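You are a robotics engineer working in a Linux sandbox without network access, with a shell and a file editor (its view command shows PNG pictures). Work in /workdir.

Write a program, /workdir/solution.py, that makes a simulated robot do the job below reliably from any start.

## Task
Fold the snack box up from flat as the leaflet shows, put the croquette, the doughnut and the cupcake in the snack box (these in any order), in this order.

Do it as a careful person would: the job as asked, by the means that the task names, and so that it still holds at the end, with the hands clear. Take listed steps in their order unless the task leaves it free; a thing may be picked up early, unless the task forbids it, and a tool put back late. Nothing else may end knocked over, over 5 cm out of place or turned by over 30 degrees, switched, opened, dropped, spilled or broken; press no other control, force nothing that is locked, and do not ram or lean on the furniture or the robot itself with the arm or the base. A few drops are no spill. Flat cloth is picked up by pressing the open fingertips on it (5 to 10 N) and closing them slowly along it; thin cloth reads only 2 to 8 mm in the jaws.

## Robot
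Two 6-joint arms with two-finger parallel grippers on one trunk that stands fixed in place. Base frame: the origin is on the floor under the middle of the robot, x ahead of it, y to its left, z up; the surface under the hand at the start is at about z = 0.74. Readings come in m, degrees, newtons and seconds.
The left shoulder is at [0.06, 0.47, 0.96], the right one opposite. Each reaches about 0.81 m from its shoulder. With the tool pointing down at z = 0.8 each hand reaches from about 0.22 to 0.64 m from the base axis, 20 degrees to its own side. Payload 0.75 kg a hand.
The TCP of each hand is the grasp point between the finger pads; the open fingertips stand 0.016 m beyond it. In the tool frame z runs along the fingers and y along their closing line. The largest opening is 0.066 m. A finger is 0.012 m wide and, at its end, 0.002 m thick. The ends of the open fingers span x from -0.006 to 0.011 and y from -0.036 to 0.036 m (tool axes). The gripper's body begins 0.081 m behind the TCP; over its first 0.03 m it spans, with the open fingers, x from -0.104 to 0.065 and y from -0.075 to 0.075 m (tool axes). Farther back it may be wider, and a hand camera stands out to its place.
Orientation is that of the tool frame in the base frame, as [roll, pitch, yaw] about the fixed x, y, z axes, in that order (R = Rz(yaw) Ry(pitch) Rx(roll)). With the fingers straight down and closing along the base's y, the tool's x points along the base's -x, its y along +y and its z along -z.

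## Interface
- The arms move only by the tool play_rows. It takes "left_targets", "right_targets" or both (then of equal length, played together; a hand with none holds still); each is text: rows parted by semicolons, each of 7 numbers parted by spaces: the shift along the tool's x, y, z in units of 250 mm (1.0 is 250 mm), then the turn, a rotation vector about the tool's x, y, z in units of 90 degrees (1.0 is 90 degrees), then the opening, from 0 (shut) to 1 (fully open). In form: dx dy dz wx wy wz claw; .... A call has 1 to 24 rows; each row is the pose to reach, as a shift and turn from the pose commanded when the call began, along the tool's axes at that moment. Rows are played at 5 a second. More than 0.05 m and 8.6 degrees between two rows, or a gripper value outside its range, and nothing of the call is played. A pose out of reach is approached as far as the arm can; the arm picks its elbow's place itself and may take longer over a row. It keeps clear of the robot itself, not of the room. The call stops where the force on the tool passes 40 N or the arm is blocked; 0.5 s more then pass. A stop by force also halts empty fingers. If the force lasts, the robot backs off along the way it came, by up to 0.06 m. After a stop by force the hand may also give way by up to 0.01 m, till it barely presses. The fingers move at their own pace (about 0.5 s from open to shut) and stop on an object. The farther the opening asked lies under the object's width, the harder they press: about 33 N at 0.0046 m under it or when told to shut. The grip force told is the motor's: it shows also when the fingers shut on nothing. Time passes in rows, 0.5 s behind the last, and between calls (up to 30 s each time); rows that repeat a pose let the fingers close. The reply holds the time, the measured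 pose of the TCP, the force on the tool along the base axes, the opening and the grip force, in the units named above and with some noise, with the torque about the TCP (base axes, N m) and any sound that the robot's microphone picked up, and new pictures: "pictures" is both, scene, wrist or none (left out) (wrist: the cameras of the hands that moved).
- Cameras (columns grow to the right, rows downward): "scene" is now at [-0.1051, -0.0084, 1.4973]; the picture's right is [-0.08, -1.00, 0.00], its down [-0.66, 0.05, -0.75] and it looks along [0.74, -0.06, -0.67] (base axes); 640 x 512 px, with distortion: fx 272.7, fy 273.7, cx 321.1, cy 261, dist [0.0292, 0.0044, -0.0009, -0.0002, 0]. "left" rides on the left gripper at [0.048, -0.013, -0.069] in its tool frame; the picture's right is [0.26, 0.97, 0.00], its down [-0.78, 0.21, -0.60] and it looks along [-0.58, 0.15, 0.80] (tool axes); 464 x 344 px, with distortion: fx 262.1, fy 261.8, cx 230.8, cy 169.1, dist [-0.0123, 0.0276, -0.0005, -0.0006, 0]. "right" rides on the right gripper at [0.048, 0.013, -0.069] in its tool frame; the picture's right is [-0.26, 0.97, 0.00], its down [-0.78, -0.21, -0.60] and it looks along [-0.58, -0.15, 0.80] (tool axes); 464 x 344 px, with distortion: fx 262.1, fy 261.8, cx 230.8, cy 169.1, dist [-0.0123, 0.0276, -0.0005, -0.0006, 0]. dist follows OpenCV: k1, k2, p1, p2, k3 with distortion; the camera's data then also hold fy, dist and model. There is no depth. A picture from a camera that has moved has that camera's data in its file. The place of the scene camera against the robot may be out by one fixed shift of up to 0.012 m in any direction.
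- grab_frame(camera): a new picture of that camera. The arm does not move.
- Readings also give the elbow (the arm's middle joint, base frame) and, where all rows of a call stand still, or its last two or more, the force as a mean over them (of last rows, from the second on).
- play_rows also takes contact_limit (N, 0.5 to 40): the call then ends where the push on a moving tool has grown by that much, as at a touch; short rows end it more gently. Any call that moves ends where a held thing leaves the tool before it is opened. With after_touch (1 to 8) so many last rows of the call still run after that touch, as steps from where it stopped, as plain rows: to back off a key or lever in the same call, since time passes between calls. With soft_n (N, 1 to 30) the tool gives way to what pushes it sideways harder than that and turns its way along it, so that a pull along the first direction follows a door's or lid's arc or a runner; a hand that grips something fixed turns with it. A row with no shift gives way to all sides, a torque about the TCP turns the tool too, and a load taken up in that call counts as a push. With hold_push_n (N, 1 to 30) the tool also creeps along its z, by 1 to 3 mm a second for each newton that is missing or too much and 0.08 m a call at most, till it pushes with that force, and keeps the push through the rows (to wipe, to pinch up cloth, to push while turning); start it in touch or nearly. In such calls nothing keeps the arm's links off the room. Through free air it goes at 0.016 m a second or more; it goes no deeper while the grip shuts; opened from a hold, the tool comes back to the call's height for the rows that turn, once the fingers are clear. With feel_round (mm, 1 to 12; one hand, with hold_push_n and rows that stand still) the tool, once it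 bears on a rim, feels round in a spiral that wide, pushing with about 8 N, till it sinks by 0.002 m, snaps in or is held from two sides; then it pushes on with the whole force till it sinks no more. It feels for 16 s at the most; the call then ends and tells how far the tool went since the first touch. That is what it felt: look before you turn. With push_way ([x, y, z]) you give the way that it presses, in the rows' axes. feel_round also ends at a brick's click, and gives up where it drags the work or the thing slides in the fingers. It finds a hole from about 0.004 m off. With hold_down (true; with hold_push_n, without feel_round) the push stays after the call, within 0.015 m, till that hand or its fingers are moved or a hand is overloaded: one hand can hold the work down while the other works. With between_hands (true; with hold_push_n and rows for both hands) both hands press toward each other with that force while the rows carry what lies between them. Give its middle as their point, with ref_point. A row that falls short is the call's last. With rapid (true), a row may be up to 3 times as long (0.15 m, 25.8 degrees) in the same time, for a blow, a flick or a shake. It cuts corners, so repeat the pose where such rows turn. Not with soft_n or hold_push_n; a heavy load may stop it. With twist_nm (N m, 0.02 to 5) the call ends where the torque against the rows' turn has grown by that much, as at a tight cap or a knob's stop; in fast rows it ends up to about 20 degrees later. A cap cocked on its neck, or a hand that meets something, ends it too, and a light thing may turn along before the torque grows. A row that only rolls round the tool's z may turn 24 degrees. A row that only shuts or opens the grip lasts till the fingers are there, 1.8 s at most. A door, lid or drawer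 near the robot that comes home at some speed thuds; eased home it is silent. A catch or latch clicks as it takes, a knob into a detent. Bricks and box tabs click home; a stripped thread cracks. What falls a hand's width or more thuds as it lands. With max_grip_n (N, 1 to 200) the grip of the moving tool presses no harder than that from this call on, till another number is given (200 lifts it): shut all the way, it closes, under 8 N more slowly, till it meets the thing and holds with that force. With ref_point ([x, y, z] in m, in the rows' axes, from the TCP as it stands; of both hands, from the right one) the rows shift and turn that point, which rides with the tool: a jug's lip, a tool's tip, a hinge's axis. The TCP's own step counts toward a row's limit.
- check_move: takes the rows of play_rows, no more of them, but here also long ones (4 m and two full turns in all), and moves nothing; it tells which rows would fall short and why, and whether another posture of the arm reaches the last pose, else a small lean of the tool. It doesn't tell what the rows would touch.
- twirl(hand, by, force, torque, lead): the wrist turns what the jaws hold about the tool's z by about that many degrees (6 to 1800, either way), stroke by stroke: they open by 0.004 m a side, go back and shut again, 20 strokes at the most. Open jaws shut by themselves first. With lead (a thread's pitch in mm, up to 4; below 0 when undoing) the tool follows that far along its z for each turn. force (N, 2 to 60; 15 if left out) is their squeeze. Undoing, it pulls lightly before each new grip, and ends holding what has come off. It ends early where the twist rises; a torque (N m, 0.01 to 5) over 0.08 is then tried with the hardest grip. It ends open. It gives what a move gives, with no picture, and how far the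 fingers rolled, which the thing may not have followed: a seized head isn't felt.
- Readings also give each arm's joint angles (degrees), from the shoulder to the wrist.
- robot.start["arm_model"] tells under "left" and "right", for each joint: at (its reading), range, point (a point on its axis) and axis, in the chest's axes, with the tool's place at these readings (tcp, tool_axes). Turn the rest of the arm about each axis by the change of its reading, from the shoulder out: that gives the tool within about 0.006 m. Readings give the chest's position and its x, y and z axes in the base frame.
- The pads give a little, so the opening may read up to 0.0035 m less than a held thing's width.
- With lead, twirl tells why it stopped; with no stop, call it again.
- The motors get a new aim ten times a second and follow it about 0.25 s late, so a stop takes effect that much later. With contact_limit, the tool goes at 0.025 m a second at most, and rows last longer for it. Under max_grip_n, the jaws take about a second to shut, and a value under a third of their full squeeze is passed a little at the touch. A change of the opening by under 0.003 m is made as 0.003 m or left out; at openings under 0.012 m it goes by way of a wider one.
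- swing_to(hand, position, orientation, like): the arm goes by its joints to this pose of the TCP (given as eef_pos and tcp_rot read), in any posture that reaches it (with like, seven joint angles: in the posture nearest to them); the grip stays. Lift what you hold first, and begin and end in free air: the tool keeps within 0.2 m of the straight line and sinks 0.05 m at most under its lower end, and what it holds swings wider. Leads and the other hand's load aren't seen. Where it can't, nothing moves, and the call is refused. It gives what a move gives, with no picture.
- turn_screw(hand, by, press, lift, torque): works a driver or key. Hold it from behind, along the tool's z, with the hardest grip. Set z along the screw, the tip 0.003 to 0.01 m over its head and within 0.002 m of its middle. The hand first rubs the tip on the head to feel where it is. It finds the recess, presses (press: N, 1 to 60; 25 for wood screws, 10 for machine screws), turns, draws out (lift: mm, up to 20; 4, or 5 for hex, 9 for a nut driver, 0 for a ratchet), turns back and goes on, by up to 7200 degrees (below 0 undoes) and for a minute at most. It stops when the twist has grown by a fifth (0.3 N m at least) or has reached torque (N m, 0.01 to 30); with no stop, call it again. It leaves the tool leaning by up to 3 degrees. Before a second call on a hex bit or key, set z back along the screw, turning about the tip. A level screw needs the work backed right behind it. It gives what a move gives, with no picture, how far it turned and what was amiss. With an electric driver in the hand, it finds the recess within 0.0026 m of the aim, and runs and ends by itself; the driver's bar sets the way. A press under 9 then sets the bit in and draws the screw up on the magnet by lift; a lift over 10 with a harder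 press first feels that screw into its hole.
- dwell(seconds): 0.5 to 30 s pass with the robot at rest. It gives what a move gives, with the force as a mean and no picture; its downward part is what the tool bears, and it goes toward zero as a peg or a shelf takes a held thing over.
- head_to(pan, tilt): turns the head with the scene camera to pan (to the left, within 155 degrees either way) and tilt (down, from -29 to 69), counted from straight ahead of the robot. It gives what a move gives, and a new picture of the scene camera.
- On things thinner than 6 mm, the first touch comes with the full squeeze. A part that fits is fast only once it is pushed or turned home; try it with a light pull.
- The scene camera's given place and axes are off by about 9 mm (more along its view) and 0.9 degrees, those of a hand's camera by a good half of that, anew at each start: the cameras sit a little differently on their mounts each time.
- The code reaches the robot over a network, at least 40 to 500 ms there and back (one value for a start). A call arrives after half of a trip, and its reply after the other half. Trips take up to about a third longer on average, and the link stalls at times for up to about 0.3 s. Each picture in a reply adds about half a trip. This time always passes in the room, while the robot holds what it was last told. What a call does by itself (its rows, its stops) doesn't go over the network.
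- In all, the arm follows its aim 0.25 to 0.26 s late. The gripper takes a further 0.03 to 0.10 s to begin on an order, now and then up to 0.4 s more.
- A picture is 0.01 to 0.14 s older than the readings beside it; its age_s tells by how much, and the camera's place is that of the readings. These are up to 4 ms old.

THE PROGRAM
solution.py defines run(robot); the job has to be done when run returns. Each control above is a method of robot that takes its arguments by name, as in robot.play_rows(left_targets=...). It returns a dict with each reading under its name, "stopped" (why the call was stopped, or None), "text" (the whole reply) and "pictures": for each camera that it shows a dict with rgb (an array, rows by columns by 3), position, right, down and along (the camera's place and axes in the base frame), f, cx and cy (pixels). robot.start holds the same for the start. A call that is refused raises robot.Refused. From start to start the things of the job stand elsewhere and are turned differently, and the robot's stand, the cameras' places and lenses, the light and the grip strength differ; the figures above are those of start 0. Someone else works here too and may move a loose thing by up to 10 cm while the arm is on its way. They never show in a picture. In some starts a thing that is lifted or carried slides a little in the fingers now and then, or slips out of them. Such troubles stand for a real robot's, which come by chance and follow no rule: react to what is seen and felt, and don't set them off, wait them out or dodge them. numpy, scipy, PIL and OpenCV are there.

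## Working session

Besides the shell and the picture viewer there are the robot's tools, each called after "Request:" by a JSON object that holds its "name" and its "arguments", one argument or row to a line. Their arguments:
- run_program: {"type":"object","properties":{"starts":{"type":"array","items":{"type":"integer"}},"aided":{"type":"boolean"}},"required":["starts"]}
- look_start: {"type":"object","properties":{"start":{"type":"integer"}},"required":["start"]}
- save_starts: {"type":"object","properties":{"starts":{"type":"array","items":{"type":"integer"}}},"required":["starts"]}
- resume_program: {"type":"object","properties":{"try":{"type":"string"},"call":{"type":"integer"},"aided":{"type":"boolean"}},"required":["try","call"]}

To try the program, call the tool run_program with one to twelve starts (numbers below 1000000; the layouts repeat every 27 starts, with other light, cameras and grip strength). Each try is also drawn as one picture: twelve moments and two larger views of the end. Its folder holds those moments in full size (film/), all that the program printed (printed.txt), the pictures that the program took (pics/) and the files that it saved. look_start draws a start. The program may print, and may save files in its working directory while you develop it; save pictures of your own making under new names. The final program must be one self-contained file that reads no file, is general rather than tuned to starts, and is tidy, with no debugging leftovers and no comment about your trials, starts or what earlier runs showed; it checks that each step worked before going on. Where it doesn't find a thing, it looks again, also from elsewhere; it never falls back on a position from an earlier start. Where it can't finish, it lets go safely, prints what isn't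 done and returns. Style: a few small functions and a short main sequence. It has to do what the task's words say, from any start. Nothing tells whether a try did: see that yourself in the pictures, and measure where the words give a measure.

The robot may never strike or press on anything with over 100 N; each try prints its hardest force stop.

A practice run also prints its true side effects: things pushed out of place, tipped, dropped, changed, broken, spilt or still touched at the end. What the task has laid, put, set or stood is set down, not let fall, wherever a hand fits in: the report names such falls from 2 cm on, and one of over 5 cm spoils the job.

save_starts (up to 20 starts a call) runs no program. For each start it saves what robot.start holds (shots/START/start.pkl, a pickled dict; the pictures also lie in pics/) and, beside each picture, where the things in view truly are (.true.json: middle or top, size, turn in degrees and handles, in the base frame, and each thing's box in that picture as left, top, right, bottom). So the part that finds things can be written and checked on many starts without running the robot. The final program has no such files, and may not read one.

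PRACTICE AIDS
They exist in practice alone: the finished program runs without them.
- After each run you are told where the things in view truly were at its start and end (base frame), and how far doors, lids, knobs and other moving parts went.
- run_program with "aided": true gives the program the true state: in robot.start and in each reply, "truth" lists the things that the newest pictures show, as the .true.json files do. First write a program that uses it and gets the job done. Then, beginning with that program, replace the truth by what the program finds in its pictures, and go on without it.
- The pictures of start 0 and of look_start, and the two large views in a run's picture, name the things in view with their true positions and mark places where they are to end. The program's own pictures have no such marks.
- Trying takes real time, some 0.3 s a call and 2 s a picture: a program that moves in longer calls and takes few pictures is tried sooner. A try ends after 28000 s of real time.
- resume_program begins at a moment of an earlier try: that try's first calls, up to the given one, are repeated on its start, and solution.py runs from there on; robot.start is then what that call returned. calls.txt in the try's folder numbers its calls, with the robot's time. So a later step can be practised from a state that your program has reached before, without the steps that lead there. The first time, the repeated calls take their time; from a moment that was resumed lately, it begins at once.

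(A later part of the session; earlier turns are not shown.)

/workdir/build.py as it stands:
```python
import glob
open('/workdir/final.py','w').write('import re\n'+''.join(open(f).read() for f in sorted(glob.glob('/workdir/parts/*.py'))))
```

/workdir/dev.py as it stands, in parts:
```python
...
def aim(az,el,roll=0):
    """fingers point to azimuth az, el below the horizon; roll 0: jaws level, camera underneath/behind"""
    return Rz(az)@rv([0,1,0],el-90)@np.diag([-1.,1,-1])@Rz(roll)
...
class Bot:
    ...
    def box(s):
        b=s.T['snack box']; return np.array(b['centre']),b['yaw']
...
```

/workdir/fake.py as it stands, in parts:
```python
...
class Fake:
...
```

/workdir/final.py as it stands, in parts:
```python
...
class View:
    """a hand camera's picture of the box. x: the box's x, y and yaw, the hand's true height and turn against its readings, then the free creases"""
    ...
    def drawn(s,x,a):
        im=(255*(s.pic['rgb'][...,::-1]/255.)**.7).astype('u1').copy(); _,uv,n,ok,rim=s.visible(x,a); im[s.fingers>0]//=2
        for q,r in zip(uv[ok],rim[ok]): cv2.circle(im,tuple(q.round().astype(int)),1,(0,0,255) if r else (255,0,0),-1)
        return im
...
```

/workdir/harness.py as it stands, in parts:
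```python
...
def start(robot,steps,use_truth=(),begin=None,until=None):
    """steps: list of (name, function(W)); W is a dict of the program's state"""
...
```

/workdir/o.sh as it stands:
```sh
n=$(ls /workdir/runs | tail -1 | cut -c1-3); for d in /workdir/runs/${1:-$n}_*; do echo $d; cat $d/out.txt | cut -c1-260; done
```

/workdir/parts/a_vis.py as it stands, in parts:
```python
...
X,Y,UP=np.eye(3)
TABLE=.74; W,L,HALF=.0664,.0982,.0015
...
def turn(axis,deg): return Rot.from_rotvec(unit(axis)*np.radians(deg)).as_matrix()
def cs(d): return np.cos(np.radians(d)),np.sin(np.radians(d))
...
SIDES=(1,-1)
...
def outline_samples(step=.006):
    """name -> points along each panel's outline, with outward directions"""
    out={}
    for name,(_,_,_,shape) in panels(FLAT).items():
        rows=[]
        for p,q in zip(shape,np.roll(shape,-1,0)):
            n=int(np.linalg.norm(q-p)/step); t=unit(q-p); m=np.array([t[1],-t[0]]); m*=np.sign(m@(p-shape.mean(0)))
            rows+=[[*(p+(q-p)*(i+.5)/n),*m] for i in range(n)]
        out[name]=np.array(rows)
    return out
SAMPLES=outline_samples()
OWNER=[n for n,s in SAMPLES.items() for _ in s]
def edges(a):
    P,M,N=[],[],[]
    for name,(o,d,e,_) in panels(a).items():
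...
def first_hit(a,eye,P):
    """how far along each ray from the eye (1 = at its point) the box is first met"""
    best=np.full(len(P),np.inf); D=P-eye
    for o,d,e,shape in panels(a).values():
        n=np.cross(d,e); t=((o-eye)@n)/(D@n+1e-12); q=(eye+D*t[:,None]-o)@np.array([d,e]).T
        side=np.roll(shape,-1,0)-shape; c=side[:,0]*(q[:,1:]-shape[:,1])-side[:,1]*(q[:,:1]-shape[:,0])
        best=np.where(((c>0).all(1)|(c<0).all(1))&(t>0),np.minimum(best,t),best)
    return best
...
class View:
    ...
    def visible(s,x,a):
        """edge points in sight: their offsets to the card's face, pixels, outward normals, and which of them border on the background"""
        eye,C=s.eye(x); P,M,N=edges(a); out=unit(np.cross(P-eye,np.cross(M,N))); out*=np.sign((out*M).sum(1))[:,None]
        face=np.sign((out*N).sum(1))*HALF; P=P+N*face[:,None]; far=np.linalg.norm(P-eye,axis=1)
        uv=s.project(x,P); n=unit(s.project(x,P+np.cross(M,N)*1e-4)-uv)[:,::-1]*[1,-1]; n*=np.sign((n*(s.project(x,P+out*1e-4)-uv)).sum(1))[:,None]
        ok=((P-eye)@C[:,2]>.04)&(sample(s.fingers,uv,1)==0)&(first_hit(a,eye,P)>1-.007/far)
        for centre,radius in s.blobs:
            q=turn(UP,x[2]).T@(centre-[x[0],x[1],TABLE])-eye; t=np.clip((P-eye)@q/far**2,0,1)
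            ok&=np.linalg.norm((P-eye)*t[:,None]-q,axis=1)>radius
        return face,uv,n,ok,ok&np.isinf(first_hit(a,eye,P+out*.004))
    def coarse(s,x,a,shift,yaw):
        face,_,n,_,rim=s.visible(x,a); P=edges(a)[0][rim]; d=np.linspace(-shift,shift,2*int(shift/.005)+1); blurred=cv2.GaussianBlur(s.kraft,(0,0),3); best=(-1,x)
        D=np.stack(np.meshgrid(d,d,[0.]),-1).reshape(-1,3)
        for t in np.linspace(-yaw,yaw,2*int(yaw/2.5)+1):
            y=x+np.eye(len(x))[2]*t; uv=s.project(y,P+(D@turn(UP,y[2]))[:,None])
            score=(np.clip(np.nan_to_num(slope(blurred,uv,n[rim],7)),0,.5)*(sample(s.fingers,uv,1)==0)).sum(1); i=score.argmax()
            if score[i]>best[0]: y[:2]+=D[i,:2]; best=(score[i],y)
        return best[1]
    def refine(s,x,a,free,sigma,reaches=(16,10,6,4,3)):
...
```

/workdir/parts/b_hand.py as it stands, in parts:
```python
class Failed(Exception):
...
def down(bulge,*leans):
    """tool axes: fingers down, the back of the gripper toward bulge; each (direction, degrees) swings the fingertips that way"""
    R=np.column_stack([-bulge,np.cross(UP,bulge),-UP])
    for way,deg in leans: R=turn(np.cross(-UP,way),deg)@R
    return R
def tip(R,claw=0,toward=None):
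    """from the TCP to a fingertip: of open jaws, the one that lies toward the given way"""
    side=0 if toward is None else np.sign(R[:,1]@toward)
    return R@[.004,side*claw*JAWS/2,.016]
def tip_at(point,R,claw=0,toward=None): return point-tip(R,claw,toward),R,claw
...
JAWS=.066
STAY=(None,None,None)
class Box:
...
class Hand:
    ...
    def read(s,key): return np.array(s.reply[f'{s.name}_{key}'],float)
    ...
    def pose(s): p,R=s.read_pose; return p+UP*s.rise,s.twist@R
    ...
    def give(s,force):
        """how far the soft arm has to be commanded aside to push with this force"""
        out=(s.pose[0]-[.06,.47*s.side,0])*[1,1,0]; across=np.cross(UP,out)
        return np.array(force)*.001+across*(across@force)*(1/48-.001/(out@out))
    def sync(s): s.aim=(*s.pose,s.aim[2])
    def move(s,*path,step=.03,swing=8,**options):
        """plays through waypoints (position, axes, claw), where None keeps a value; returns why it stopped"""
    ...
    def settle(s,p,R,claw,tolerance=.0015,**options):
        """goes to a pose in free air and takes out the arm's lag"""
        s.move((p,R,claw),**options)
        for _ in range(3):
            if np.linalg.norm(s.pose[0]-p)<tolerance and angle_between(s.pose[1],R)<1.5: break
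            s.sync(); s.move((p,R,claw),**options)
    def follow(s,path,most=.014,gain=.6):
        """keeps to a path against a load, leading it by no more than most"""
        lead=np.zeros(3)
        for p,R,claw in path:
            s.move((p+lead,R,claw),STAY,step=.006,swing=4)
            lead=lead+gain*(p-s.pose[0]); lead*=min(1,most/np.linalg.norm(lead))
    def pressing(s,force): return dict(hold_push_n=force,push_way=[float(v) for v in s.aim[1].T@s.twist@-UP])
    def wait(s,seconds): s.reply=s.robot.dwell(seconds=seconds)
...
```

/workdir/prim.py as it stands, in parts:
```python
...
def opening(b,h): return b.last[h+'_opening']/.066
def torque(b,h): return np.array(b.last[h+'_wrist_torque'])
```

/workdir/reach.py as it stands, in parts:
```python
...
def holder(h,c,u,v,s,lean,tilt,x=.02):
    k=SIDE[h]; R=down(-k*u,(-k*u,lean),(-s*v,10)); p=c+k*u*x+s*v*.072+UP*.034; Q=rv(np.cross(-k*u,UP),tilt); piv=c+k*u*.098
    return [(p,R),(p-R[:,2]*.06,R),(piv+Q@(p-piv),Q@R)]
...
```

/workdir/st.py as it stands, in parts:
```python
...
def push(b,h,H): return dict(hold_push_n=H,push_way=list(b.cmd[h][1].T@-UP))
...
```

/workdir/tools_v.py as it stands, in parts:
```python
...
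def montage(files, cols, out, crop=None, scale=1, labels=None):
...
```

View /workdir/v/a.png

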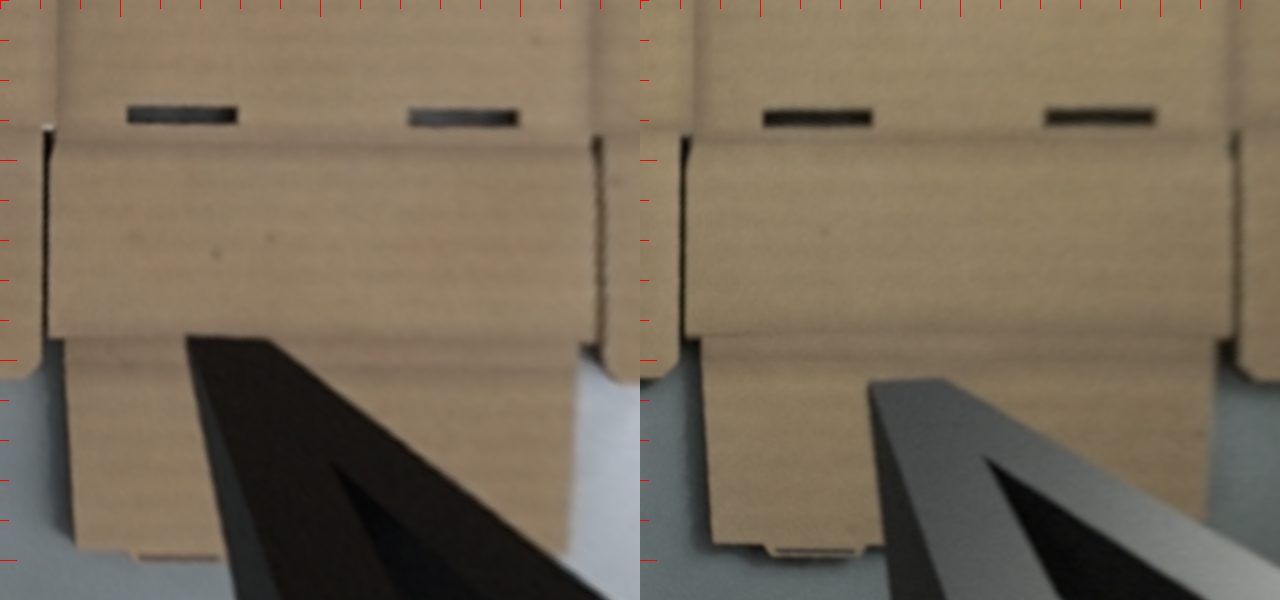

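```bash
cd /workdir && python3 - <<'E'
s=open('parts/a_vis.py').read()
s=s.replace('''        out[name]=np.array(rows)
    return out
SAMPLES=outline_samples()
''','''        out[name]=np.array(rows)
    return out
SAMPLES=outline_samples()
SLOTS=np.array([(k*r,s*t,k*m,s*n) for k in SIDES for s in SIDES for r,t,m,n in [(.0893+.0022*e,t,-e,0) for e in SIDES for t in (.027,.035,.043)]+[(.0893,.035+.0137*e,0,-e) for e in SIDES*2]])
SAMPLES['base',]=np.vstack([SLOTS,SAMPLES['base',]])
''')
s=s.replace('''        face=np.sign((out*N).sum(1))*HALF; P=P+N*face[:,None]''','''        slot=np.arange(len(P))<len(SLOTS); face=np.sign(np.where(slot,N[:,2],(out*N).sum(1)))*HALF; P=P+N*face[:,None]''')
s=s.replace("return face,uv,n,ok,ok&np.isinf(first_hit(a,eye,P+out*.004))","return face,uv,n,ok,ok&(slot|np.isinf(first_hit(a,eye,P+out*.004)))")
open('parts/a_vis.py','w').write(s)
E
cat > parts/c_look.py <<'E'
def say(*words): print(*words)
def fit_box(view,box,free,shift=.03,yaw=8):
    x=view.coarse(np.r_[box.place,0,0,0,0],box.creases,shift,yaw)
    sigma=np.array([.02,.02,10,.006,2,2,.01]+[15]*len(free))
    x,_,share=view.refine(np.r_[x,[box.creases[f] for f in free]],box.creases,free,sigma)
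    return x,{**box.creases,**dict(zip(free,x[7:]))},share
def look(hand,box,R,offset=0,free=(),holder=None,claw=1,distance=.25):
    """measures the box from above, as this hand reads it"""
    for extra,shift,yaw in ((0,.03,8),(.05,.12,30)):
        view=hand.view(box.centre+offset,R,distance+extra,claw)
        if holder: p,H=holder.pose; view.blobs=[(p-H[:,2]*back,size) for back,size in ((0,.02),(.03,.03),(.06,.04),(.13,.1))]
        x,creases,share=fit_box(view,box,free,shift,yaw)
        if share>.6:
            box.place,box.creases=x[:3],creases; hand.correct(x[3],Rot.from_rotvec(np.radians(x[4:7])).as_matrix())
            return view
    raise Failed('the box is not to be seen')
E
python3 - <<'E'
s=open('/workdir/parts/b_hand.py').read()
s=s.replace('''    def sync(s):''','''    def correct(s,rise,twist):
        s.aim=(s.aim[0]+UP*(rise-s.rise),twist@s.twist.T@s.aim[1],s.aim[2]); s.rise,s.twist=rise,twist
    def ease(s):
        """counts the load as lag, so that the next move takes it off"""
        s.aim=(s.pose[0]-s.give(s.read('force')),*s.aim[1:])
    def sync(s):''')
open('/workdir/parts/b_hand.py','w').write(s)
E
cat > parts/d_fold.py <<'E'
WALL_HEIGHT=.0484
def arc(origin,first,second,deg,radius):
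    c,s=cs(deg); return origin+(first*c+second*s)*radius
def touch_down(hand,point,R,claw,toward=None):
    p=tip_at(point,R,claw,toward)[0]
    hand.move((p+UP*.07,R,claw)); hand.settle(p+UP*.014,R,claw)
    if not hand.shift(-UP*.04,contact_limit=5): raise Failed('the table is not where it should be')
def drag(hand,box,to):
    R=down(-box.left); spot=box.centre+box.left*.06
    touch_down(hand,spot,R,0); hand.move(*[STAY]*4,**hand.pressing(8))
    hand.shift(np.r_[to-box.place[:2],0],step=.015,**hand.pressing(8))
    hand.ease(); box.place[:2]+=(hand.pose[0]-spot)[:2]; hand.move((hand.pose[0]+UP*.08,None,None),step=.015); hand.sync()
def lever_wall(hand,box,side):
    """one fingertip pins the floor, the other squeezes the wall's edge, and the hand tilts to lift it"""
    out=side*box.far; rest=box.creases['wall',side]; axes=lambda t: down(-box.left,(-out,t))
    grip,press,creep=(17,21,.0003) if rest<5 else (12,16,0); push=lambda: hand.pressing(press); tilt=-4
    touch_down(hand,box.centre+out*(W+WALL_HEIGHT*cs(rest)[0]+.005-JAWS),axes(tilt),1,-out)
    hand.move(*[STAY]*6,**push()); start=hand.pose[0]
    for _ in range(8):
        hand.move((hand.aim[0]+hand.give(-3*out),None,None),STAY,STAY,step=.005,**push())
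        if (start-hand.pose[0])@out>.003: break
    pivot=hand.aim[0]+tip(hand.aim[1],1,-out); torque=lambda: hand.read('wrist_torque')@np.cross(out,UP); level=torque()+.35
    while tilt<14 and torque()<level:
        tilt+=1; hand.move(tip_at(pivot,axes(tilt),1,-out),STAY,**push())
    pivot=pivot-out*.002
    hand.move((pivot-tip(axes(tilt),.9,-out),None,.72),STAY,STAY,max_grip_n=grip,**push())
    for back in (9,18,27):
        if hand.gap<.76*JAWS: break
        R=axes(tilt-back)
        hand.move((pivot-out*back*creep-tip(R,hand.gap/JAWS,-out),R,.72),STAY,swing=1.5,step=.008,max_grip_n=grip-(back-8)*.28,**push())
    hand.ease(); hand.wait(3); p,R=hand.pose; pivot=p+tip(R,hand.gap/JAWS,-out)
    hand.move((p,R,None),tip_at(pivot+UP*.004,R,1,-out),tip_at(pivot+UP*.07,axes(0),1,-out),step=.01); hand.sync()
    box.creases['wall',side]+=9
def pinch_wall(hand,box,side):
    """the jaws close on a slightly raised wall while they rise with its edge"""
    out=side*box.far; rest=box.creases['wall',side]; R=down(-box.left); edge=lambda deg: arc(box.centre+out*W,out,UP,deg,WALL_HEIGHT)
    touch_down(hand,box.centre+out*(W+WALL_HEIGHT*cs(rest)[0]+.005-JAWS),R,1,-out); hand.move(*[STAY]*4,**hand.pressing(7))
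    height=WALL_HEIGHT*cs(rest)[1]-.0015; path=[]
    for deg in np.linspace(rest,90,12):
        gap=height/np.tan(np.radians(deg)); path+=[(hand.aim[0]+edge(deg)-edge(rest)+out*(.028-gap/2),R,gap/JAWS),STAY]
    for i in range(0,24,6): hand.move(*path[i:i+6],max_grip_n=200,step=.01,**hand.pressing(7))
    hand.move(*[(None,None,0)]*3); hand.ease()
    box.place[:2]+=out[:2]*((hand.pose[0]-box.centre)@out-W); box.creases['wall',side]=90
def carry(hand,box,to,yaw=0):
    Q=turn(UP,yaw-box.place[2]); p=np.r_[to,TABLE]+Q@(hand.pose[0]-box.centre); R=Q@hand.aim[1]
    hand.shift(UP*.012); hand.settle(p+UP*.008,R,0,step=.02,swing=5); hand.move((p,R,0)); box.place=np.r_[to,yaw]
def overfold(hand,box,side,most):
    """card springs back, so the pinched wall is bent well past upright"""
    out=side*box.far; p=hand.pose[0]; radius=p[2]-TABLE-HALF; crease=p-UP*radius+hand.give(-6*UP)
    path=[(arc(crease,out,UP,deg,radius),down(-box.left,(-out,90-deg)),0) for deg in np.linspace(90,most,10)]
    hand.move(*path[1:],step=.01,swing=7); hand.wait(6); hand.move(*path[-2::-1],step=.01,swing=7)
    let_go(hand); box.creases['wall',side]=.675*(most-18)
def let_go(hand,claw=.4):
    p,R=hand.pose; hand.move((p,None,claw),STAY,(p-R[:,2]*.04+UP*.04,None,claw),step=.015); hand.sync()
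def raise_wall(hand,box,side):
    """leaves the wall upright between the jaws"""
    for _ in range(8):
        look(hand,box,down(-box.left),side*box.far*.04,[('wall',s) for s in SIDES])
        if box.creases['wall',side]<16.5: lever_wall(hand,box,side); continue
        pinch_wall(hand,box,side)
        if hand.gap>.001: return
        let_go(hand,1)
    raise Failed('a long wall does not come up')
def hold(hand,box,lean=35):
    k=hand.side; look(hand,box,down(-k*box.left),box.far*.03,[('wall',s) for s in SIDES]); deg=box.creases['wall',1]
    R=down(-k*box.left,(-k*box.left,lean),(-box.far,90-deg)); p=arc(box.centre+k*box.left*.02+box.far*W+UP*HALF,box.far,UP,deg,.033)
    hand.move((p-R[:,2]*.06+UP*.04,R,.55)); hand.settle(p-R[:,2]*.06,R,.55); hand.settle(p,R,.55,step=.015)
    hand.move(*[(None,None,0)]*4,max_grip_n=200)
    if hand.gap<.001: raise Failed('the wall is not in the jaws')
def steady(hand,box,upright=91):
    """sets the held wall upright and presses the box on the table"""
    Q=turn(np.cross(box.far,UP),upright-box.creases['wall',1]); crease=box.centre+box.far*W+UP*HALF; hand.sync(); p,R,_=hand.aim
    hand.move((crease+Q@(p-crease),Q@R,0),swing=4); hand.move(*[STAY]*8,hold_down=True,**hand.pressing(10)); box.creases['wall',1]=upright
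def look_at_end(hand,box,holder,free):
    k=hand.side; return look(hand,box,down(box.far,(-k*box.left,33)),k*box.left*.09,[('wall',s) for s in SIDES]+free,holder)
def fold_ear(hand,box,side):
    k=hand.side; out,end=side*box.far,k*box.left; R=down(box.far,(-end,33)); crease=arc(box.centre+end*.095+out*W,out,UP,box.creases['wall',side],.012)
    at=lambda deg: tip_at(arc(crease,end,-out,deg,.047),R); p=at(-48)[0]
    hand.move((p+UP*.07,R,0)); hand.settle(p+UP*.05,R,0); hand.settle(p,R,0,step=.015)
    hand.move(*map(at,np.linspace(-48,138,16)[1:]),step=.008); hand.wait(5)
    hand.move(*map(at,np.linspace(138,60,7)),(at(60)[0]+UP*.06+end*.03,R,0),step=.012); box.creases['ear',side,k]=80
def raise_end(hand,box,holder):
    """the holder tips the box up, a finger goes under the end flap and lifts it"""
    end=hand.side*box.left; crease=box.centre+end*L; at=lambda out,up,lean=48: tip_at(crease+end*out+UP*up,down(box.far,(-end,lean)),1,end)
    holder.sync(); p,R,_=holder.aim; pivot=box.centre-end*(.2 if box.creases['inner',-hand.side]<45 else L); Q=turn(np.cross(end,UP),np.degrees(.068/((crease-pivot)@end+.102)))
    hand.move(at(.135,.1)); holder.settle(pivot+Q@(p-pivot),Q@R,0,swing=4)
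    hand.settle(*at(.125,.06),step=.015); hand.settle(*at(.076,.025),step=.01)
    holder.move((p,R,0),step=.005,swing=2); holder.move(*[STAY]*8,hold_down=True,**holder.pressing(10))
    hand.follow([at(r*cs(deg)[0],r*cs(deg)[1],48-(deg-35)*.2) for r,deg in ((.074,32),(.068,45),(.062,60),(.06,75),(.06,88),(.06,98))])
    hand.wait(2); hand.move(at(.016,.058,37),at(.042,.042,37),at(.125,.09,37),step=.012); hand.sync(); box.creases['outer',hand.side]=49
ROLL=[(45,52,35,50),(22,60,35,50),(4,63,35,50),(-8,62,33,50),(-16,56,28,50),(-20,46,20,48),(-19,34,10,42),(-15,22,3,30),(-10,14,0,20),(-5,12,0,0)]
def roll_end(hand,box):
    end=hand.side*box.left; crease=box.centre+end*L
    at=lambda out,up,lean,gap: tip_at(crease+(end*out+UP*up)/1e3,down(box.far,(-end,lean)),gap/66,-end)
    hand.move(at(95,60,35,50)); hand.settle(*at(72,48,35,50))
    hand.follow([at(*point) for point in ROLL]); hand.wait(2); hand.sync(); let_go(hand)
E
cat > solution.py <<'E'
import sys; sys.path.insert(0,'/workdir')
import harness as H, final as S, numpy as np
from final import *
def init(W):
    r=W['robot']; W['L'],W['R']=Hand(r,'left'),Hand(r,'right'); t=[t for t in r.start['truth'] if t['name']=='snack box'][0]
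    W['box']=box=Box(*t['centre'][:2],t['yaw']%180-90); W['x']=max(box.place[0]-.03,.39); W['R'].move(([.33,-.3,1.],down(X),1))
    look(W['L'],box,down(-box.left),box.left*.03,distance=.3); drag(W['L'],box,[max(box.place[0],.35),.27])
def near(W): raise_wall(W['L'],W['box'],-1)
def near2(W): carry(W['L'],W['box'],[W['x']+.02,.28]); overfold(W['L'],W['box'],-1,145)
def far(W): raise_wall(W['L'],W['box'],1); overfold(W['L'],W['box'],1,127)
def hold1(W): hold(W['L'],W['box']); carry(W['L'],W['box'],[.39,.165]); steady(W['L'],W['box'])
def ears1(W):
    look_at_end(W['R'],W['box'],W['L'],[])
    for s in (-1,1): fold_ear(W['R'],W['box'],s)
def raise1(W): look_at_end(W['R'],W['box'],W['L'],[('ear',s,-1) for s in SIDES]); raise_end(W['R'],W['box'],W['L'])
def slide(W): carry(W['L'],W['box'],[.39,.10]); steady(W['L'],W['box']); look_at_end(W['R'],W['box'],W['L'],[('outer',-1)])
def roll1(W): roll_end(W['R'],W['box']); look_at_end(W['R'],W['box'],W['L'],[(n,-1) for n in ('outer','strip','inner')])
STEPS=[(f.__name__,f) for f in (init,near,near2,far,hold1,ears1,raise1,slide,roll1)]
def run(robot): H.start(robot,STEPS,use_truth=('ear','outer','strip','inner'))
E
cat > fake2.py <<'E'
"""kinematic dry run of solution.py with the box following the program's own belief"""
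import sys,os,re
sys.path.insert(0,'/workdir')
src=open('/workdir/fake.py').read().split("os.makedirs")[0]; exec(src)
import final as S, harness as H
def fit(view,box,free,*a,**k): return np.r_[box.place,0,0,0,0],box.creases,1.
S.fit_box=fit
H.truth_creases=lambda *a:(None,{})
S.Hand.gap=property(lambda s: max(float(s.read('opening')),.002 ))
os.makedirs('/tmp/fake',exist_ok=True); os.chdir('/tmp/fake')
f=Fake(int(sys.argv[1])); runpy.run_path('/workdir/solution.py')['run'](f)
print(''.join(l[:150] for l in open('out.txt') if 'look#' not in l))
E
python3 build.py && python3 fake2.py 16
```

```text
 ! #6 0s touch_down:245<drag l[377 254 17] F[0 0 0] o0 g0 stopped in row 1 row's line 
== init #9 0s 
 ! #14 0s touch_down:245<lever_wall l[285 271 19] F[0 0 0] o66 g0 stopped in row 1 row's line 
 ! #42 0s touch_down:245<lever_wall l[286 271 19] F[0 0 0] o66 g0 stopped in row 1 row's line 
 ! #70 0s touch_down:245<pinch_wall l[286 271 17] F[0 0 0] o66 g0 stopped in row 1 row's line 
== near #76 0s 
== near2 #83 0s 
 ! #88 0s touch_down:245<lever_wall l[496 276 19] F[0 0 0] o66 g0 stopped in row 1 row's line 
 ! #116 0s touch_down:245<lever_wall l[495 276 19] F[0 0 0] o66 g0 stopped in row 1 row's line 
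 ! #144 0s touch_down:245<pinch_wall l[494 276 17] F[0 0 0] o66 g0 stopped in row 1 row's line 
== far #154 0s 
== hold1 #165 0s 
== ears1 #181 0s 
== raise1 #197 0s 
== slide #204 0s 
== roll1 #220 0s 
```

```bash
cd /workdir && python3 - <<'E'
s=open('parts/d_fold.py').read()
s=s.replace("    hand.shift(np.r_[to-box.place[:2],0],step=.015,**hand.pressing(8))","    way=np.r_[to-box.place[:2],0]; hand.move((hand.aim[0]+way*Y,None,None),(hand.aim[0]+way,None,None),step=.015,**hand.pressing(8))")
open('parts/d_fold.py','w').write(s)
E
sed -i 's/max(box.place\[0\],.35)/max(box.place[0],.375)/' solution.py && python3 build.py && python3 fake2.py 15 | grep -v "stopped in row 1"
```

```text
== init #9 0s 
== near #76 0s 
== near2 #83 0s 
== far #154 0s 
== hold1 #165 0s 
== ears1 #181 0s 
== raise1 #197 0s 
== slide #204 0s 
== roll1 #220 0s 
```

Request:
{"name": "run_program", "arguments": {
  "starts": [16,15,4],
  "aided": true
}}

```text
start 16: the program ran to its end; ended at 350 s after 229 calls; force stops 1, the hardest at 40 N; side effects: snack box front is still touched; picture: runs/060_start16/film.png
truly, at the start (base frame, m): snack box middle [0.371, 0.198, 0.741], turned 84.0 degrees; croquette middle [0.377, -0.23, 0.759], turned 78.0 degrees; snack box inside top [0.367, 0.199, 0.743], turned 84.0 degrees; doughnut middle [0.46, -0.247, 0.756], turned 78.0 degrees; cupcake middle [0.546, -0.265, 0.763], turned 78.0 degrees; snack box left outer wall middle [0.357, 0.077, 0.741], turned to 0.0 degrees (shut 90.0, open 0.0); snack box back wall middle [0.281, 0.209, 0.741], turned to 0.0 degrees (shut 90.0, open 0.0); snack box left back ear middle [0.268, 0.085, 0.741], turned to 0.0 degrees (shut 90.0, open 0.0); snack box left wall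 top middle [0.354, 0.05, 0.741], turned to 0.0 degrees (shut 90.0, open 0.0); snack box left inner wall middle [0.351, 0.023, 0.741], turned to 0.0 degrees (shut 90.0, open 0.0); snack box front wall middle [0.461, 0.188, 0.741], turned to 0.0 degrees (shut 90.0, open 0.0); snack box left front ear middle [0.446, 0.065, 0.741], turned to 0.0 degrees (shut 90.0, open 0.0); snack box right outer wall middle [0.385, 0.32, 0.741], turned to 0.0 degrees (shut 90.0, open 0.0); snack box right back ear middle [0.296, 0.332, 0.741], turned to 0.0 degrees (shut 90.0, open 0.0); cake tray middle [0.46, -0.247, 0.746], turned 78.0 degrees; snack box right wall top middle [0.388, 0.347, 0.741], turned to 0.0 degrees (shut 90.0, open 0.0)
truly, at the end (base frame, m): snack box middle [0.425, 0.081, 0.741], turned 82.0 degrees; croquette middle [0.377, -0.23, 0.759], turned 78.0 degrees; snack box inside top [0.421, 0.082, 0.743], turned 82.0 degrees; doughnut middle [0.46, -0.247, 0.756], turned 78.0 degrees; cupcake middle [0.546, -0.265, 0.763], turned 78.0 degrees; snack box front wall middle [0.49, 0.072, 0.766], turned to 91.9 degrees (shut 90.0, open 0.0); snack box right front ear middle [0.508, 0.195, 0.764], turned to 0.3 degrees (shut 90.0, open 0.0); snack box left inner wall middle [0.41, -0.025, 0.801], turned to 34.8 degrees (shut 90.0, open 0.0); snack box right outer wall middle [0.442, 0.202, 0.742], turned to 0.6 degrees (shut 90.0, open 0.0); snack box left front ear middle [0.447, -0.018, 0.763], turned to 89.4 degrees (shut 90.0, open 0.0); snack box left wall top middle [0.407, -0.044, 0.783], turned to 54.6 degrees (shut 90.0, open 0.0); snack box left back ear middle [0.372, -0.009, 0.767], turned to 85.5 degrees (shut 90.0, open 0.0); snack box back wall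 middle [0.357, 0.091, 0.766], turned to 85.3 degrees (shut 90.0, open 0.0); snack box right wall top middle [0.446, 0.23, 0.742], turned to 1.2 degrees (shut 90.0, open 0.0); snack box left outer wall middle [0.409, -0.031, 0.761], turned to 51.9 degrees (shut 90.0, open 0.0); snack box right inner wall middle [0.45, 0.256, 0.743], turned to 1.2 degrees (shut 90.0, open 0.0)
truly, parts that move: snack box left outer wall turns from 90 (shut) to 0 (open) degrees: 0 at the start, 0 to 90.7 on the way, 51.9 at the end; snack box back wall turns from 90 (shut) to 0 (open) degrees: 0 at the start, 0 to 145.5 on the way, 85.3 at the end; snack box left back ear turns from 90 (shut) to 0 (open) degrees: 0 at the start, -20.6 to 146.4 on the way, 85.5 at the end; snack box left wall top turns from 90 (shut) to 0 (open) degrees: 0 at the start, -0.1 to 98.6 on the way, 54.6 at the end; snack box left inner wall turns from 90 (shut) to 0 (open) degrees: 0 at the start, -0.1 to 65.8 on the way, 34.8 at the end; snack box front wall turns from 90 (shut) to 0 (open) degrees: 0 at the start, 0 to 126.6 on the way, 91.9 at the end; snack box left front ear turns from 90 (shut) to 0 (open) degrees: 0 at the start, 0 to 152.7 on the way, 89.4 at the end; snack box right outer wall turns from 90 (shut) to 0 (open) degrees: 0 at the start, 0 to 2.4 on the way, 0.6 at the end

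start 15: the program ran to its end; ended at 174 s after 108 calls; force stops 0; side effects: none; picture: runs/060_start15/film.png
truly, at the start (base frame, m): snack box middle [0.344, 0.155, 0.741], turned -142.0 degrees; croquette middle [0.388, -0.213, 0.759], turned 69.0 degrees; snack box inside top [0.347, 0.151, 0.743], turned -142.0 degrees; doughnut middle [0.467, -0.243, 0.756], turned 69.0 degrees; cupcake middle [0.549, -0.274, 0.763], turned 69.0 degrees; snack box back wall middle [0.4, 0.083, 0.741], turned to 0.0 degrees (shut 90.0, open 0.0); snack box right back ear middle [0.301, 0.008, 0.741], turned to 0.0 degrees (shut 90.0, open 0.0); snack box right outer wall middle [0.248, 0.079, 0.741], turned to 0.0 degrees (shut 90.0, open 0.0); snack box right wall top middle [0.226, 0.063, 0.741], turned to 0.0 degrees (shut 90.0, open 0.0); snack box right inner wall middle [0.205, 0.046, 0.741], turned to 0.0 degrees (shut 90.0, open 0.0); snack box front wall middle [0.289, 0.226, 0.741], turned to 0.0 degrees (shut 90.0, open 0.0); snack box left back ear middle [0.497, 0.16, 0.741], turned to 0.0 degrees (shut 90.0, open 0.0); snack box left outer wall middle [0.441, 0.23, 0.741], turned to 0.0 degrees (shut 90.0, open 0.0); cake tray middle [0.467, -0.243, 0.746], turned 69.0 degrees; snack box left wall top middle [0.463, 0.247, 0.741], turned to 0.0 degrees (shut 90.0, open 0.0); snack box left front ear middle [0.388, 0.301, 0.741], turned to 0.0 degrees (shut 90.0, open 0.0)
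truly, at the end (base frame, m): snack box middle [0.415, 0.196, 0.741], turned -132.0 degrees; croquette middle [0.388, -0.213, 0.759], turned 69.0 degrees; snack box inside top [0.418, 0.193, 0.743], turned -132.0 degrees; doughnut middle [0.467, -0.243, 0.756], turned 69.0 degrees; cupcake middle [0.549, -0.274, 0.763], turned 69.0 degrees; snack box left front ear middle [0.431, 0.348, 0.746], turned to 0.5 degrees (shut 90.0, open 0.0); snack box left outer wall middle [0.496, 0.287, 0.742], turned to 0.7 degrees (shut 90.0, open 0.0); snack box left wall top middle [0.515, 0.308, 0.742], turned to -0.0 degrees (shut 90.0, open 0.0); snack box front wall middle [0.348, 0.256, 0.746], turned to 10.7 degrees (shut 90.0, open 0.0); snack box left inner wall middle [0.533, 0.328, 0.742], turned to -0.0 degrees (shut 90.0, open 0.0); snack box left back ear middle [0.564, 0.229, 0.742], turned to 0.9 degrees (shut 90.0, open 0.0); snack box back wall middle [0.483, 0.135, 0.742], turned to 0.1 degrees (shut 90.0, open 0.0); snack box right front ear middle [0.266, 0.162, 0.746], turned to 0.9 degrees (shut 90.0, open 0.0); cake tray middle [0.467, -0.243, 0.746], turned 69.0 degrees; snack box leaflet middle [0.682, 0.187, 0.873], turned -107.0 degrees; snack box right outer wall middle [0.333, 0.104, 0.742], turned to 0.8 degrees (shut 90.0, open 0.0)
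truly, parts that move: snack box back wall turns from 90 (shut) to 0 (open) degrees: 0 at the start, 0 to 0.2 on the way, 0.1 at the end; snack box right back ear turns from 90 (shut) to 0 (open) degrees: 0 at the start, 0 to 0.3 on the way, 0.2 at the end; snack box right outer wall turns from 90 (shut) to 0 (open) degrees: 0 at the start, 0 to 1.1 on the way, 0.8 at the end; snack box right wall top turns from 90 (shut) to 0 (open) degrees: 0 at the start, -0.1 to 0 on the way, -0.1 at the end; snack box right inner wall turns from 90 (shut) to 0 (open) degrees: 0 at the start, 0 to 0 on the way, -0 at the end; snack box front wall turns from 90 (shut) to 0 (open) degrees: 0 at the start, -0.1 to 43.3 on the way, 10.7 at the end; snack box left back ear turns from 90 (shut) to 0 (open) degrees: 0 at the start, 0 to 0.9 on the way, 0.9 at the end; snack box left outer wall turns from 90 (shut) to 0 (open) degrees: 0 at the start, 0 to 1.1 on the way, 0.7 at the end

start 4: the program ran to its end; ended at 433 s after 300 calls; force stops 0; side effects: none; picture: runs/060_start4/film.png
truly, at the start (base frame, m): snack box middle [0.435, 0.036, 0.741], turned 133.0 degrees; croquette middle [0.503, -0.386, 0.759], turned -82.0 degrees; snack box inside top [0.432, 0.033, 0.743], turned 133.0 degrees; doughnut middle [0.419, -0.397, 0.756], turned -82.0 degrees; cupcake middle [0.331, -0.408, 0.763], turned -82.0 degrees; snack box back wall middle [0.369, -0.026, 0.741], turned to 0.0 degrees (shut 90.0, open 0.0); snack box right back ear middle [0.285, 0.065, 0.741], turned to 0.0 degrees (shut 90.0, open 0.0); snack box right outer wall middle [0.351, 0.125, 0.741], turned to 0.0 degrees (shut 90.0, open 0.0); snack box right wall top middle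 [0.332, 0.145, 0.741], turned to 0.0 degrees (shut 90.0, open 0.0); snack box right inner wall middle [0.314, 0.165, 0.741], turned to 0.0 degrees (shut 90.0, open 0.0); snack box left back ear middle [0.455, -0.116, 0.741], turned to 0.0 degrees (shut 90.0, open 0.0); snack box front wall middle [0.501, 0.098, 0.741], turned to 0.0 degrees (shut 90.0, open 0.0); snack box left outer wall middle [0.519, -0.053, 0.741], turned to 0.0 degrees (shut 90.0, open 0.0); snack box right front ear middle [0.415, 0.188, 0.741], turned to 0.0 degrees (shut 90.0, open 0.0); cake tray middle [0.419, -0.397, 0.746], turned -82.0 degrees; snack box left wall top middle [0.537, -0.073, 0.741], turned to 0.0 degrees (shut 90.0, open 0.0)
truly, at the end (base frame, m): snack box middle [0.311, 0.214, 0.741], turned 95.0 degrees; croquette middle [0.503, -0.386, 0.759], turned -82.0 degrees; snack box inside top [0.307, 0.214, 0.743], turned 95.0 degrees; doughnut middle [0.419, -0.397, 0.756], turned -82.0 degrees; cupcake middle [0.331, -0.408, 0.763], turned -82.0 degrees; snack box front wall middle [0.401, 0.221, 0.742], turned to 0.1 degrees (shut 90.0, open 0.0); snack box right front ear middle [0.39, 0.345, 0.742], turned to 0.6 degrees (shut 90.0, open 0.0); snack box left front ear middle [0.41, 0.097, 0.742], turned to 0.5 degrees (shut 90.0, open 0.0); snack box right outer wall middle [0.301, 0.336, 0.742], turned to 0.3 degrees (shut 90.0, open 0.0); snack box left outer wall middle [0.32, 0.092, 0.742], turned to 0.2 degrees (shut 90.0, open 0.0); snack box back wall middle [0.221, 0.207, 0.748], turned to 15.4 degrees (shut 90.0, open 0.0); snack box right wall top middle [0.299, 0.363, 0.742], turned to -0.0 degrees (shut 90.0, open 0.0); snack box left wall top middle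 [0.323, 0.065, 0.742], turned to -0.1 degrees (shut 90.0, open 0.0); snack box right inner wall middle [0.297, 0.39, 0.742], turned to -0.0 degrees (shut 90.0, open 0.0); snack box left inner wall middle [0.325, 0.038, 0.742], turned to -0.1 degrees (shut 90.0, open 0.0); snack box right back ear middle [0.213, 0.331, 0.748], turned to -0.1 degrees (shut 90.0, open 0.0)
truly, parts that move: snack box back wall turns from 90 (shut) to 0 (open) degrees: 0 at the start, 0 to 37.8 on the way, 15.4 at the end; snack box right back ear turns from 90 (shut) to 0 (open) degrees: 0 at the start, -0.1 to 0.2 on the way, -0.1 at the end; snack box right outer wall turns from 90 (shut) to 0 (open) degrees: 0 at the start, 0 to 0.7 on the way, 0.3 at the end; snack box right wall top turns from 90 (shut) to 0 (open) degrees: 0 at the start, -0.1 to 0 on the way, -0 at the end; snack box right inner wall turns from 90 (shut) to 0 (open) degrees: 0 at the start, 0 to 0 on the way, -0 at the end; snack box left back ear turns from 90 (shut) to 0 (open) degrees: 0 at the start, -0.1 to 0.3 on the way, -0.1 at the end; snack box front wall turns from 90 (shut) to 0 (open) degrees: 0 at the start, -0.1 to 1.4 on the way, 0.1 at the end; snack box left outer wall turns from 90 (shut) to 0 (open) degrees: 0 at the start, 0 to 1 on the way, 0.2 at the end
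```

```bash
cd /workdir && ./o.sh
```

```text
/workdir/runs/060_start15
 look#3 d[ 6.9 -6.4] y1.5 dz-1.4 w[ 3.3 -0.7 0. ] q0.73 
== init #10 20s [364 255 y-48] 
 look#12 d[-0.3 -9.1] y1.9 dz-1.7 w[ 2.4 1. -0. ] q0.70 F2/0 N1/0
 look#29 d[ 0.6 -8. ] y2.8 dz-0.9 w[ 2.6 0.7 -0. ] q0.69 F2/0 N2/0
 look#47 d[-0.5 -7.9] y2.0 dz-1.1 w[ 2.5 0.8 -0. ] q0.68 F2/0 N1/0
 look#70 d[ 0.6 -8.2] y2.0 dz-3.8 w[ 2.2 0.6 -0. ] q0.70 F1/0 N15/16
 look#91 d[ 0.8 -7.6] y2.0 dz-2.6 w[ 2.4 0.3 -0. ] q0.69 F2/0 N20/21
 look#106 d[-20.2 37.8] y2.1 dz-4.3 w[-0.1 1.3 -0. ] q0.48 F14/0 N100/11
 look#108 d[-47.3 -12. ] y2.4 dz1.3 w[ 0.2 1.2 -0. ] q0.32 F12/0 N84/11
FAILED near the box is not to be seen [415 196 y-42] N11
/workdir/runs/060_start16
 look#3 d[4.8 4.7] y2.5 dz-0.2 w[ 0.6 -1.1 -0. ] q0.73 
== init #12 19s [374 244 y-6] 
 look#14 d[4.9 6.6] y2.8 dz1.3 w[ 0.6 -1.5 -0. ] q0.75 F3/0 N3/0
 look#38 d[2.9 7.6] y3.4 dz0.6 w[ 0.7 -1.4 -0. ] q0.73 F4/0 N21/17
== near #49 72s [408 239 y-6] N63
== near2 #59 92s [414 269 y-3] N85 eNl-8 eNr-8
 look#61 d[2.6 2.4] y3.0 dz0.6 w[ 0.8 -0.9 -0. ] q0.76 F2/1 N85/85
 ! #89 129s lever_wall:268<raise_wall l[487 256 27] F[-2 -1 1] o54 g0 [406 253 y-3] F7 N85 eNl-8 stopped in row 5 (left hand): the force on the tool passed its limit a 
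 look#93 d[0.2 1.6] y3.1 dz-1.5 w[ 0.5 -0.1 0. ] q0.76 F8/7 N87/85
 look#122 d[-1. 2.1] y2.9 dz-1.9 w[0.6 0.2 0. ] q0.83 F18/17 N86/84
== far #136 208s [378 254 y-3] F74 N84 eNl-8 eNr-8
 look#138 d[0.6 1.3] y3.5 dz-1.0 w[ 0.5 -0.5 0. ] q0.76 F74/74 N86/84
== hold1 #154 229s [389 157 y-3] F93 N84 eNl-8 eNr-8
 look#156 d[-25.3 6.7] y7.8 dz7.9 w[ 2.7 2.3 -0. ] q0.76 F92/93 N80/84
== ears1 #180 280s [390 155 y-3] F93 N81 eFr133 eNr86
 look#182 d[-27.6 9.3] y7.7 dz6.9 w[ 3.1 3. -0. ] q0.82 F93/93 N77/81
== raise1 #201 312s [396 160 y-3] F92 N81 or49 sr4 eFr90 eNr86
 look#211 d[-27.3 15. ] y7.2 dz5.0 w[ 3.3 2.2 -0. ] q0.87 F93/92 N72/81
== slide #211 322s [426 85 y-7] F92 N81 or49 sr4 eFr89 eNr85
 look#229 d[-24.9 13.9] y7.3 dz7.8 w[ 3.1 2.2 -0. ] q0.84 F91/92 N74/85
== roll1 #229 350s [425 81 y-8] F92 N85 or52 sr55 ir35 eFr89 eNr86
/workdir/runs/060_start4
 look#3 d[-13.5 -8.6] y-5.5 dz-0.5 w[0.5 0.1 0. ] q0.76 
== init #12 20s [433 247 y37] 
 look#14 d[-5.9 -6.4] y-6.3 dz-0.9 w[ 0.5 -0.1 0. ] q0.76 F0/0 N3/0
 look#36 d[-6.7 -5.9] y-5.5 dz1.0 w[ 0.8 -0. -0. ] q0.78 F2/0 N4/0
 look#60 d[-6.5 -7.1] y-6.1 dz-0.0 w[ 0.8 -0.3 0. ] q0.78 F3/0 N15/12
 look#81 d[-6.5 -6.8] y-5.9 dz-0.1 w[ 0.8 -0.1 -0. ] q0.78 F2/0 N18/14
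== near #93 136s [482 263 y34] N36
 ! #96 139s settle:210<carry l[351 276 45] F[ 2 -2 -2] o0 g22 [459 284 y7] N18 stopped in row 1 (left hand): the held thing left the tool; the comman 
== near2 #104 156s [455 286 y6] N14
 look#106 d[-9.9 3.4] y-5.6 dz1.0 w[ 0.3 0.6 -0. ] q0.64 F2/1 N71/14
 look#134 d[-12.4 7.6] y-6.0 dz-1.3 w[-0.2 0.4 0. ] q0.80 F2/0 N59/15
 look#161 d[-12.9 7.9] y-6.0 dz0.7 w[0.2 0.5 0. ] q0.77 F2/0 N51/15
 look#184 d[-11.9 7.6] y-6.1 dz-0.4 w[-0. 0.6 0. ] q0.80 F2/0 N53/15
 look#209 d[-12.3 6.4] y-6.3 dz-0.7 w[-0.1 0.6 0. ] q0.80 F2/0 N54/15
 look#234 d[-12.5 7.2] y-5.4 dz-1.0 w[0. 0.6 0. ] q0.78 F3/0 N56/15
 look#257 d[-11.6 7.8] y-5.9 dz-0.5 w[0.1 0.4 0. ] q0.78 F3/0 N54/15
 look#279 d[-11.8 7.4] y-5.4 dz-0.8 w[0. 0.6 0. ] q0.80 F2/0 N54/15
FAILED far a long wall does not come up [311 214 y5] N15
```

```bash
cd /workdir && cat > show.py <<'E'
import sys,pickle,glob; sys.path.insert(0,'/workdir')
from final import *
import final as S, harness as H
from tools_v import montage
def load(f):
    d=pickle.load(open(f,'rb')); v=View(d['pic'],d['p'],d['R'],d['mount'],d['opening'],d['blobs']); box=Box(*d['place']); box.creases=dict(d['creases']); return d,v,box
def path(a):
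    r,s,n=a.split(':'); return f'/workdir/runs/{int(r):03d}_start{s}/look{int(n):03d}.pkl'
if __name__=='__main__':
    ims=[]; T='T' in sys.argv
    for a in [a for a in sys.argv[1:] if ':' in a]:
        d,v,box=load(path(a))
        if T: box.creases.update(d['true'])
        x,c,q=fit_box(v,box,[] if T else d['free'],*d['args'][0]); ims.append(v.drawn(x,c)); b=d['b']
        print(a,(x[:2]-b['centre'][:2])*1e3 if b else '',round(x[2]-(b['yaw']%180-90),1) if b else '',round(x[3]*1e3,1),x[4:6],'q%.2f'%q,H.cre(c),'|',H.cre(d['true']))
    montage(ims,min(3,len(ims)),'/workdir/v/a.png')
E
python3 show.py T 60:16:14 60:16:138 60:16:156 60:16:182 60:16:211 60:16:229
```

```text
60:16:14 [4.3 6.3] 2.8 -0.3 [ 0.4 -1.4] q0.73  | 
60:16:138 [0.8 1.9] 3.5 0.9 [ 0.9 -0.5] q0.75 F74 N84 eNl-8 eNr-8 | F74 N84 eNl-8 eNr-8
60:16:156 [-26.7   8. ] 7.2 5.8 [3.2 2.6] q0.70 F93 N84 eNl-8 eNr-8 | F93 N84 eNr-8
60:16:182 [-27.4   9.7] 7.7 7.1 [3.1 2.9] q0.79 F93 N81 eFr133 eNl-8 eNr86 | F93 N81 eFr133 eNr86
60:16:211 [-27.1  15.1] 7.2 5.4 [3.2 2.2] q0.85 F92 N81 or49 sr4 eFr89 eNl-8 eNr85 | F92 N81 or49 sr4 eFr89 eNr85
60:16:229 [-25.4  13.9] 7.3 7.3 [3.2 2.4] q0.82 F92 N85 or52 sr55 ir35 eFr89 eNl-8 eNr86 | F92 N85 or52 sr55 ir35 eFr89 eNr86
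```

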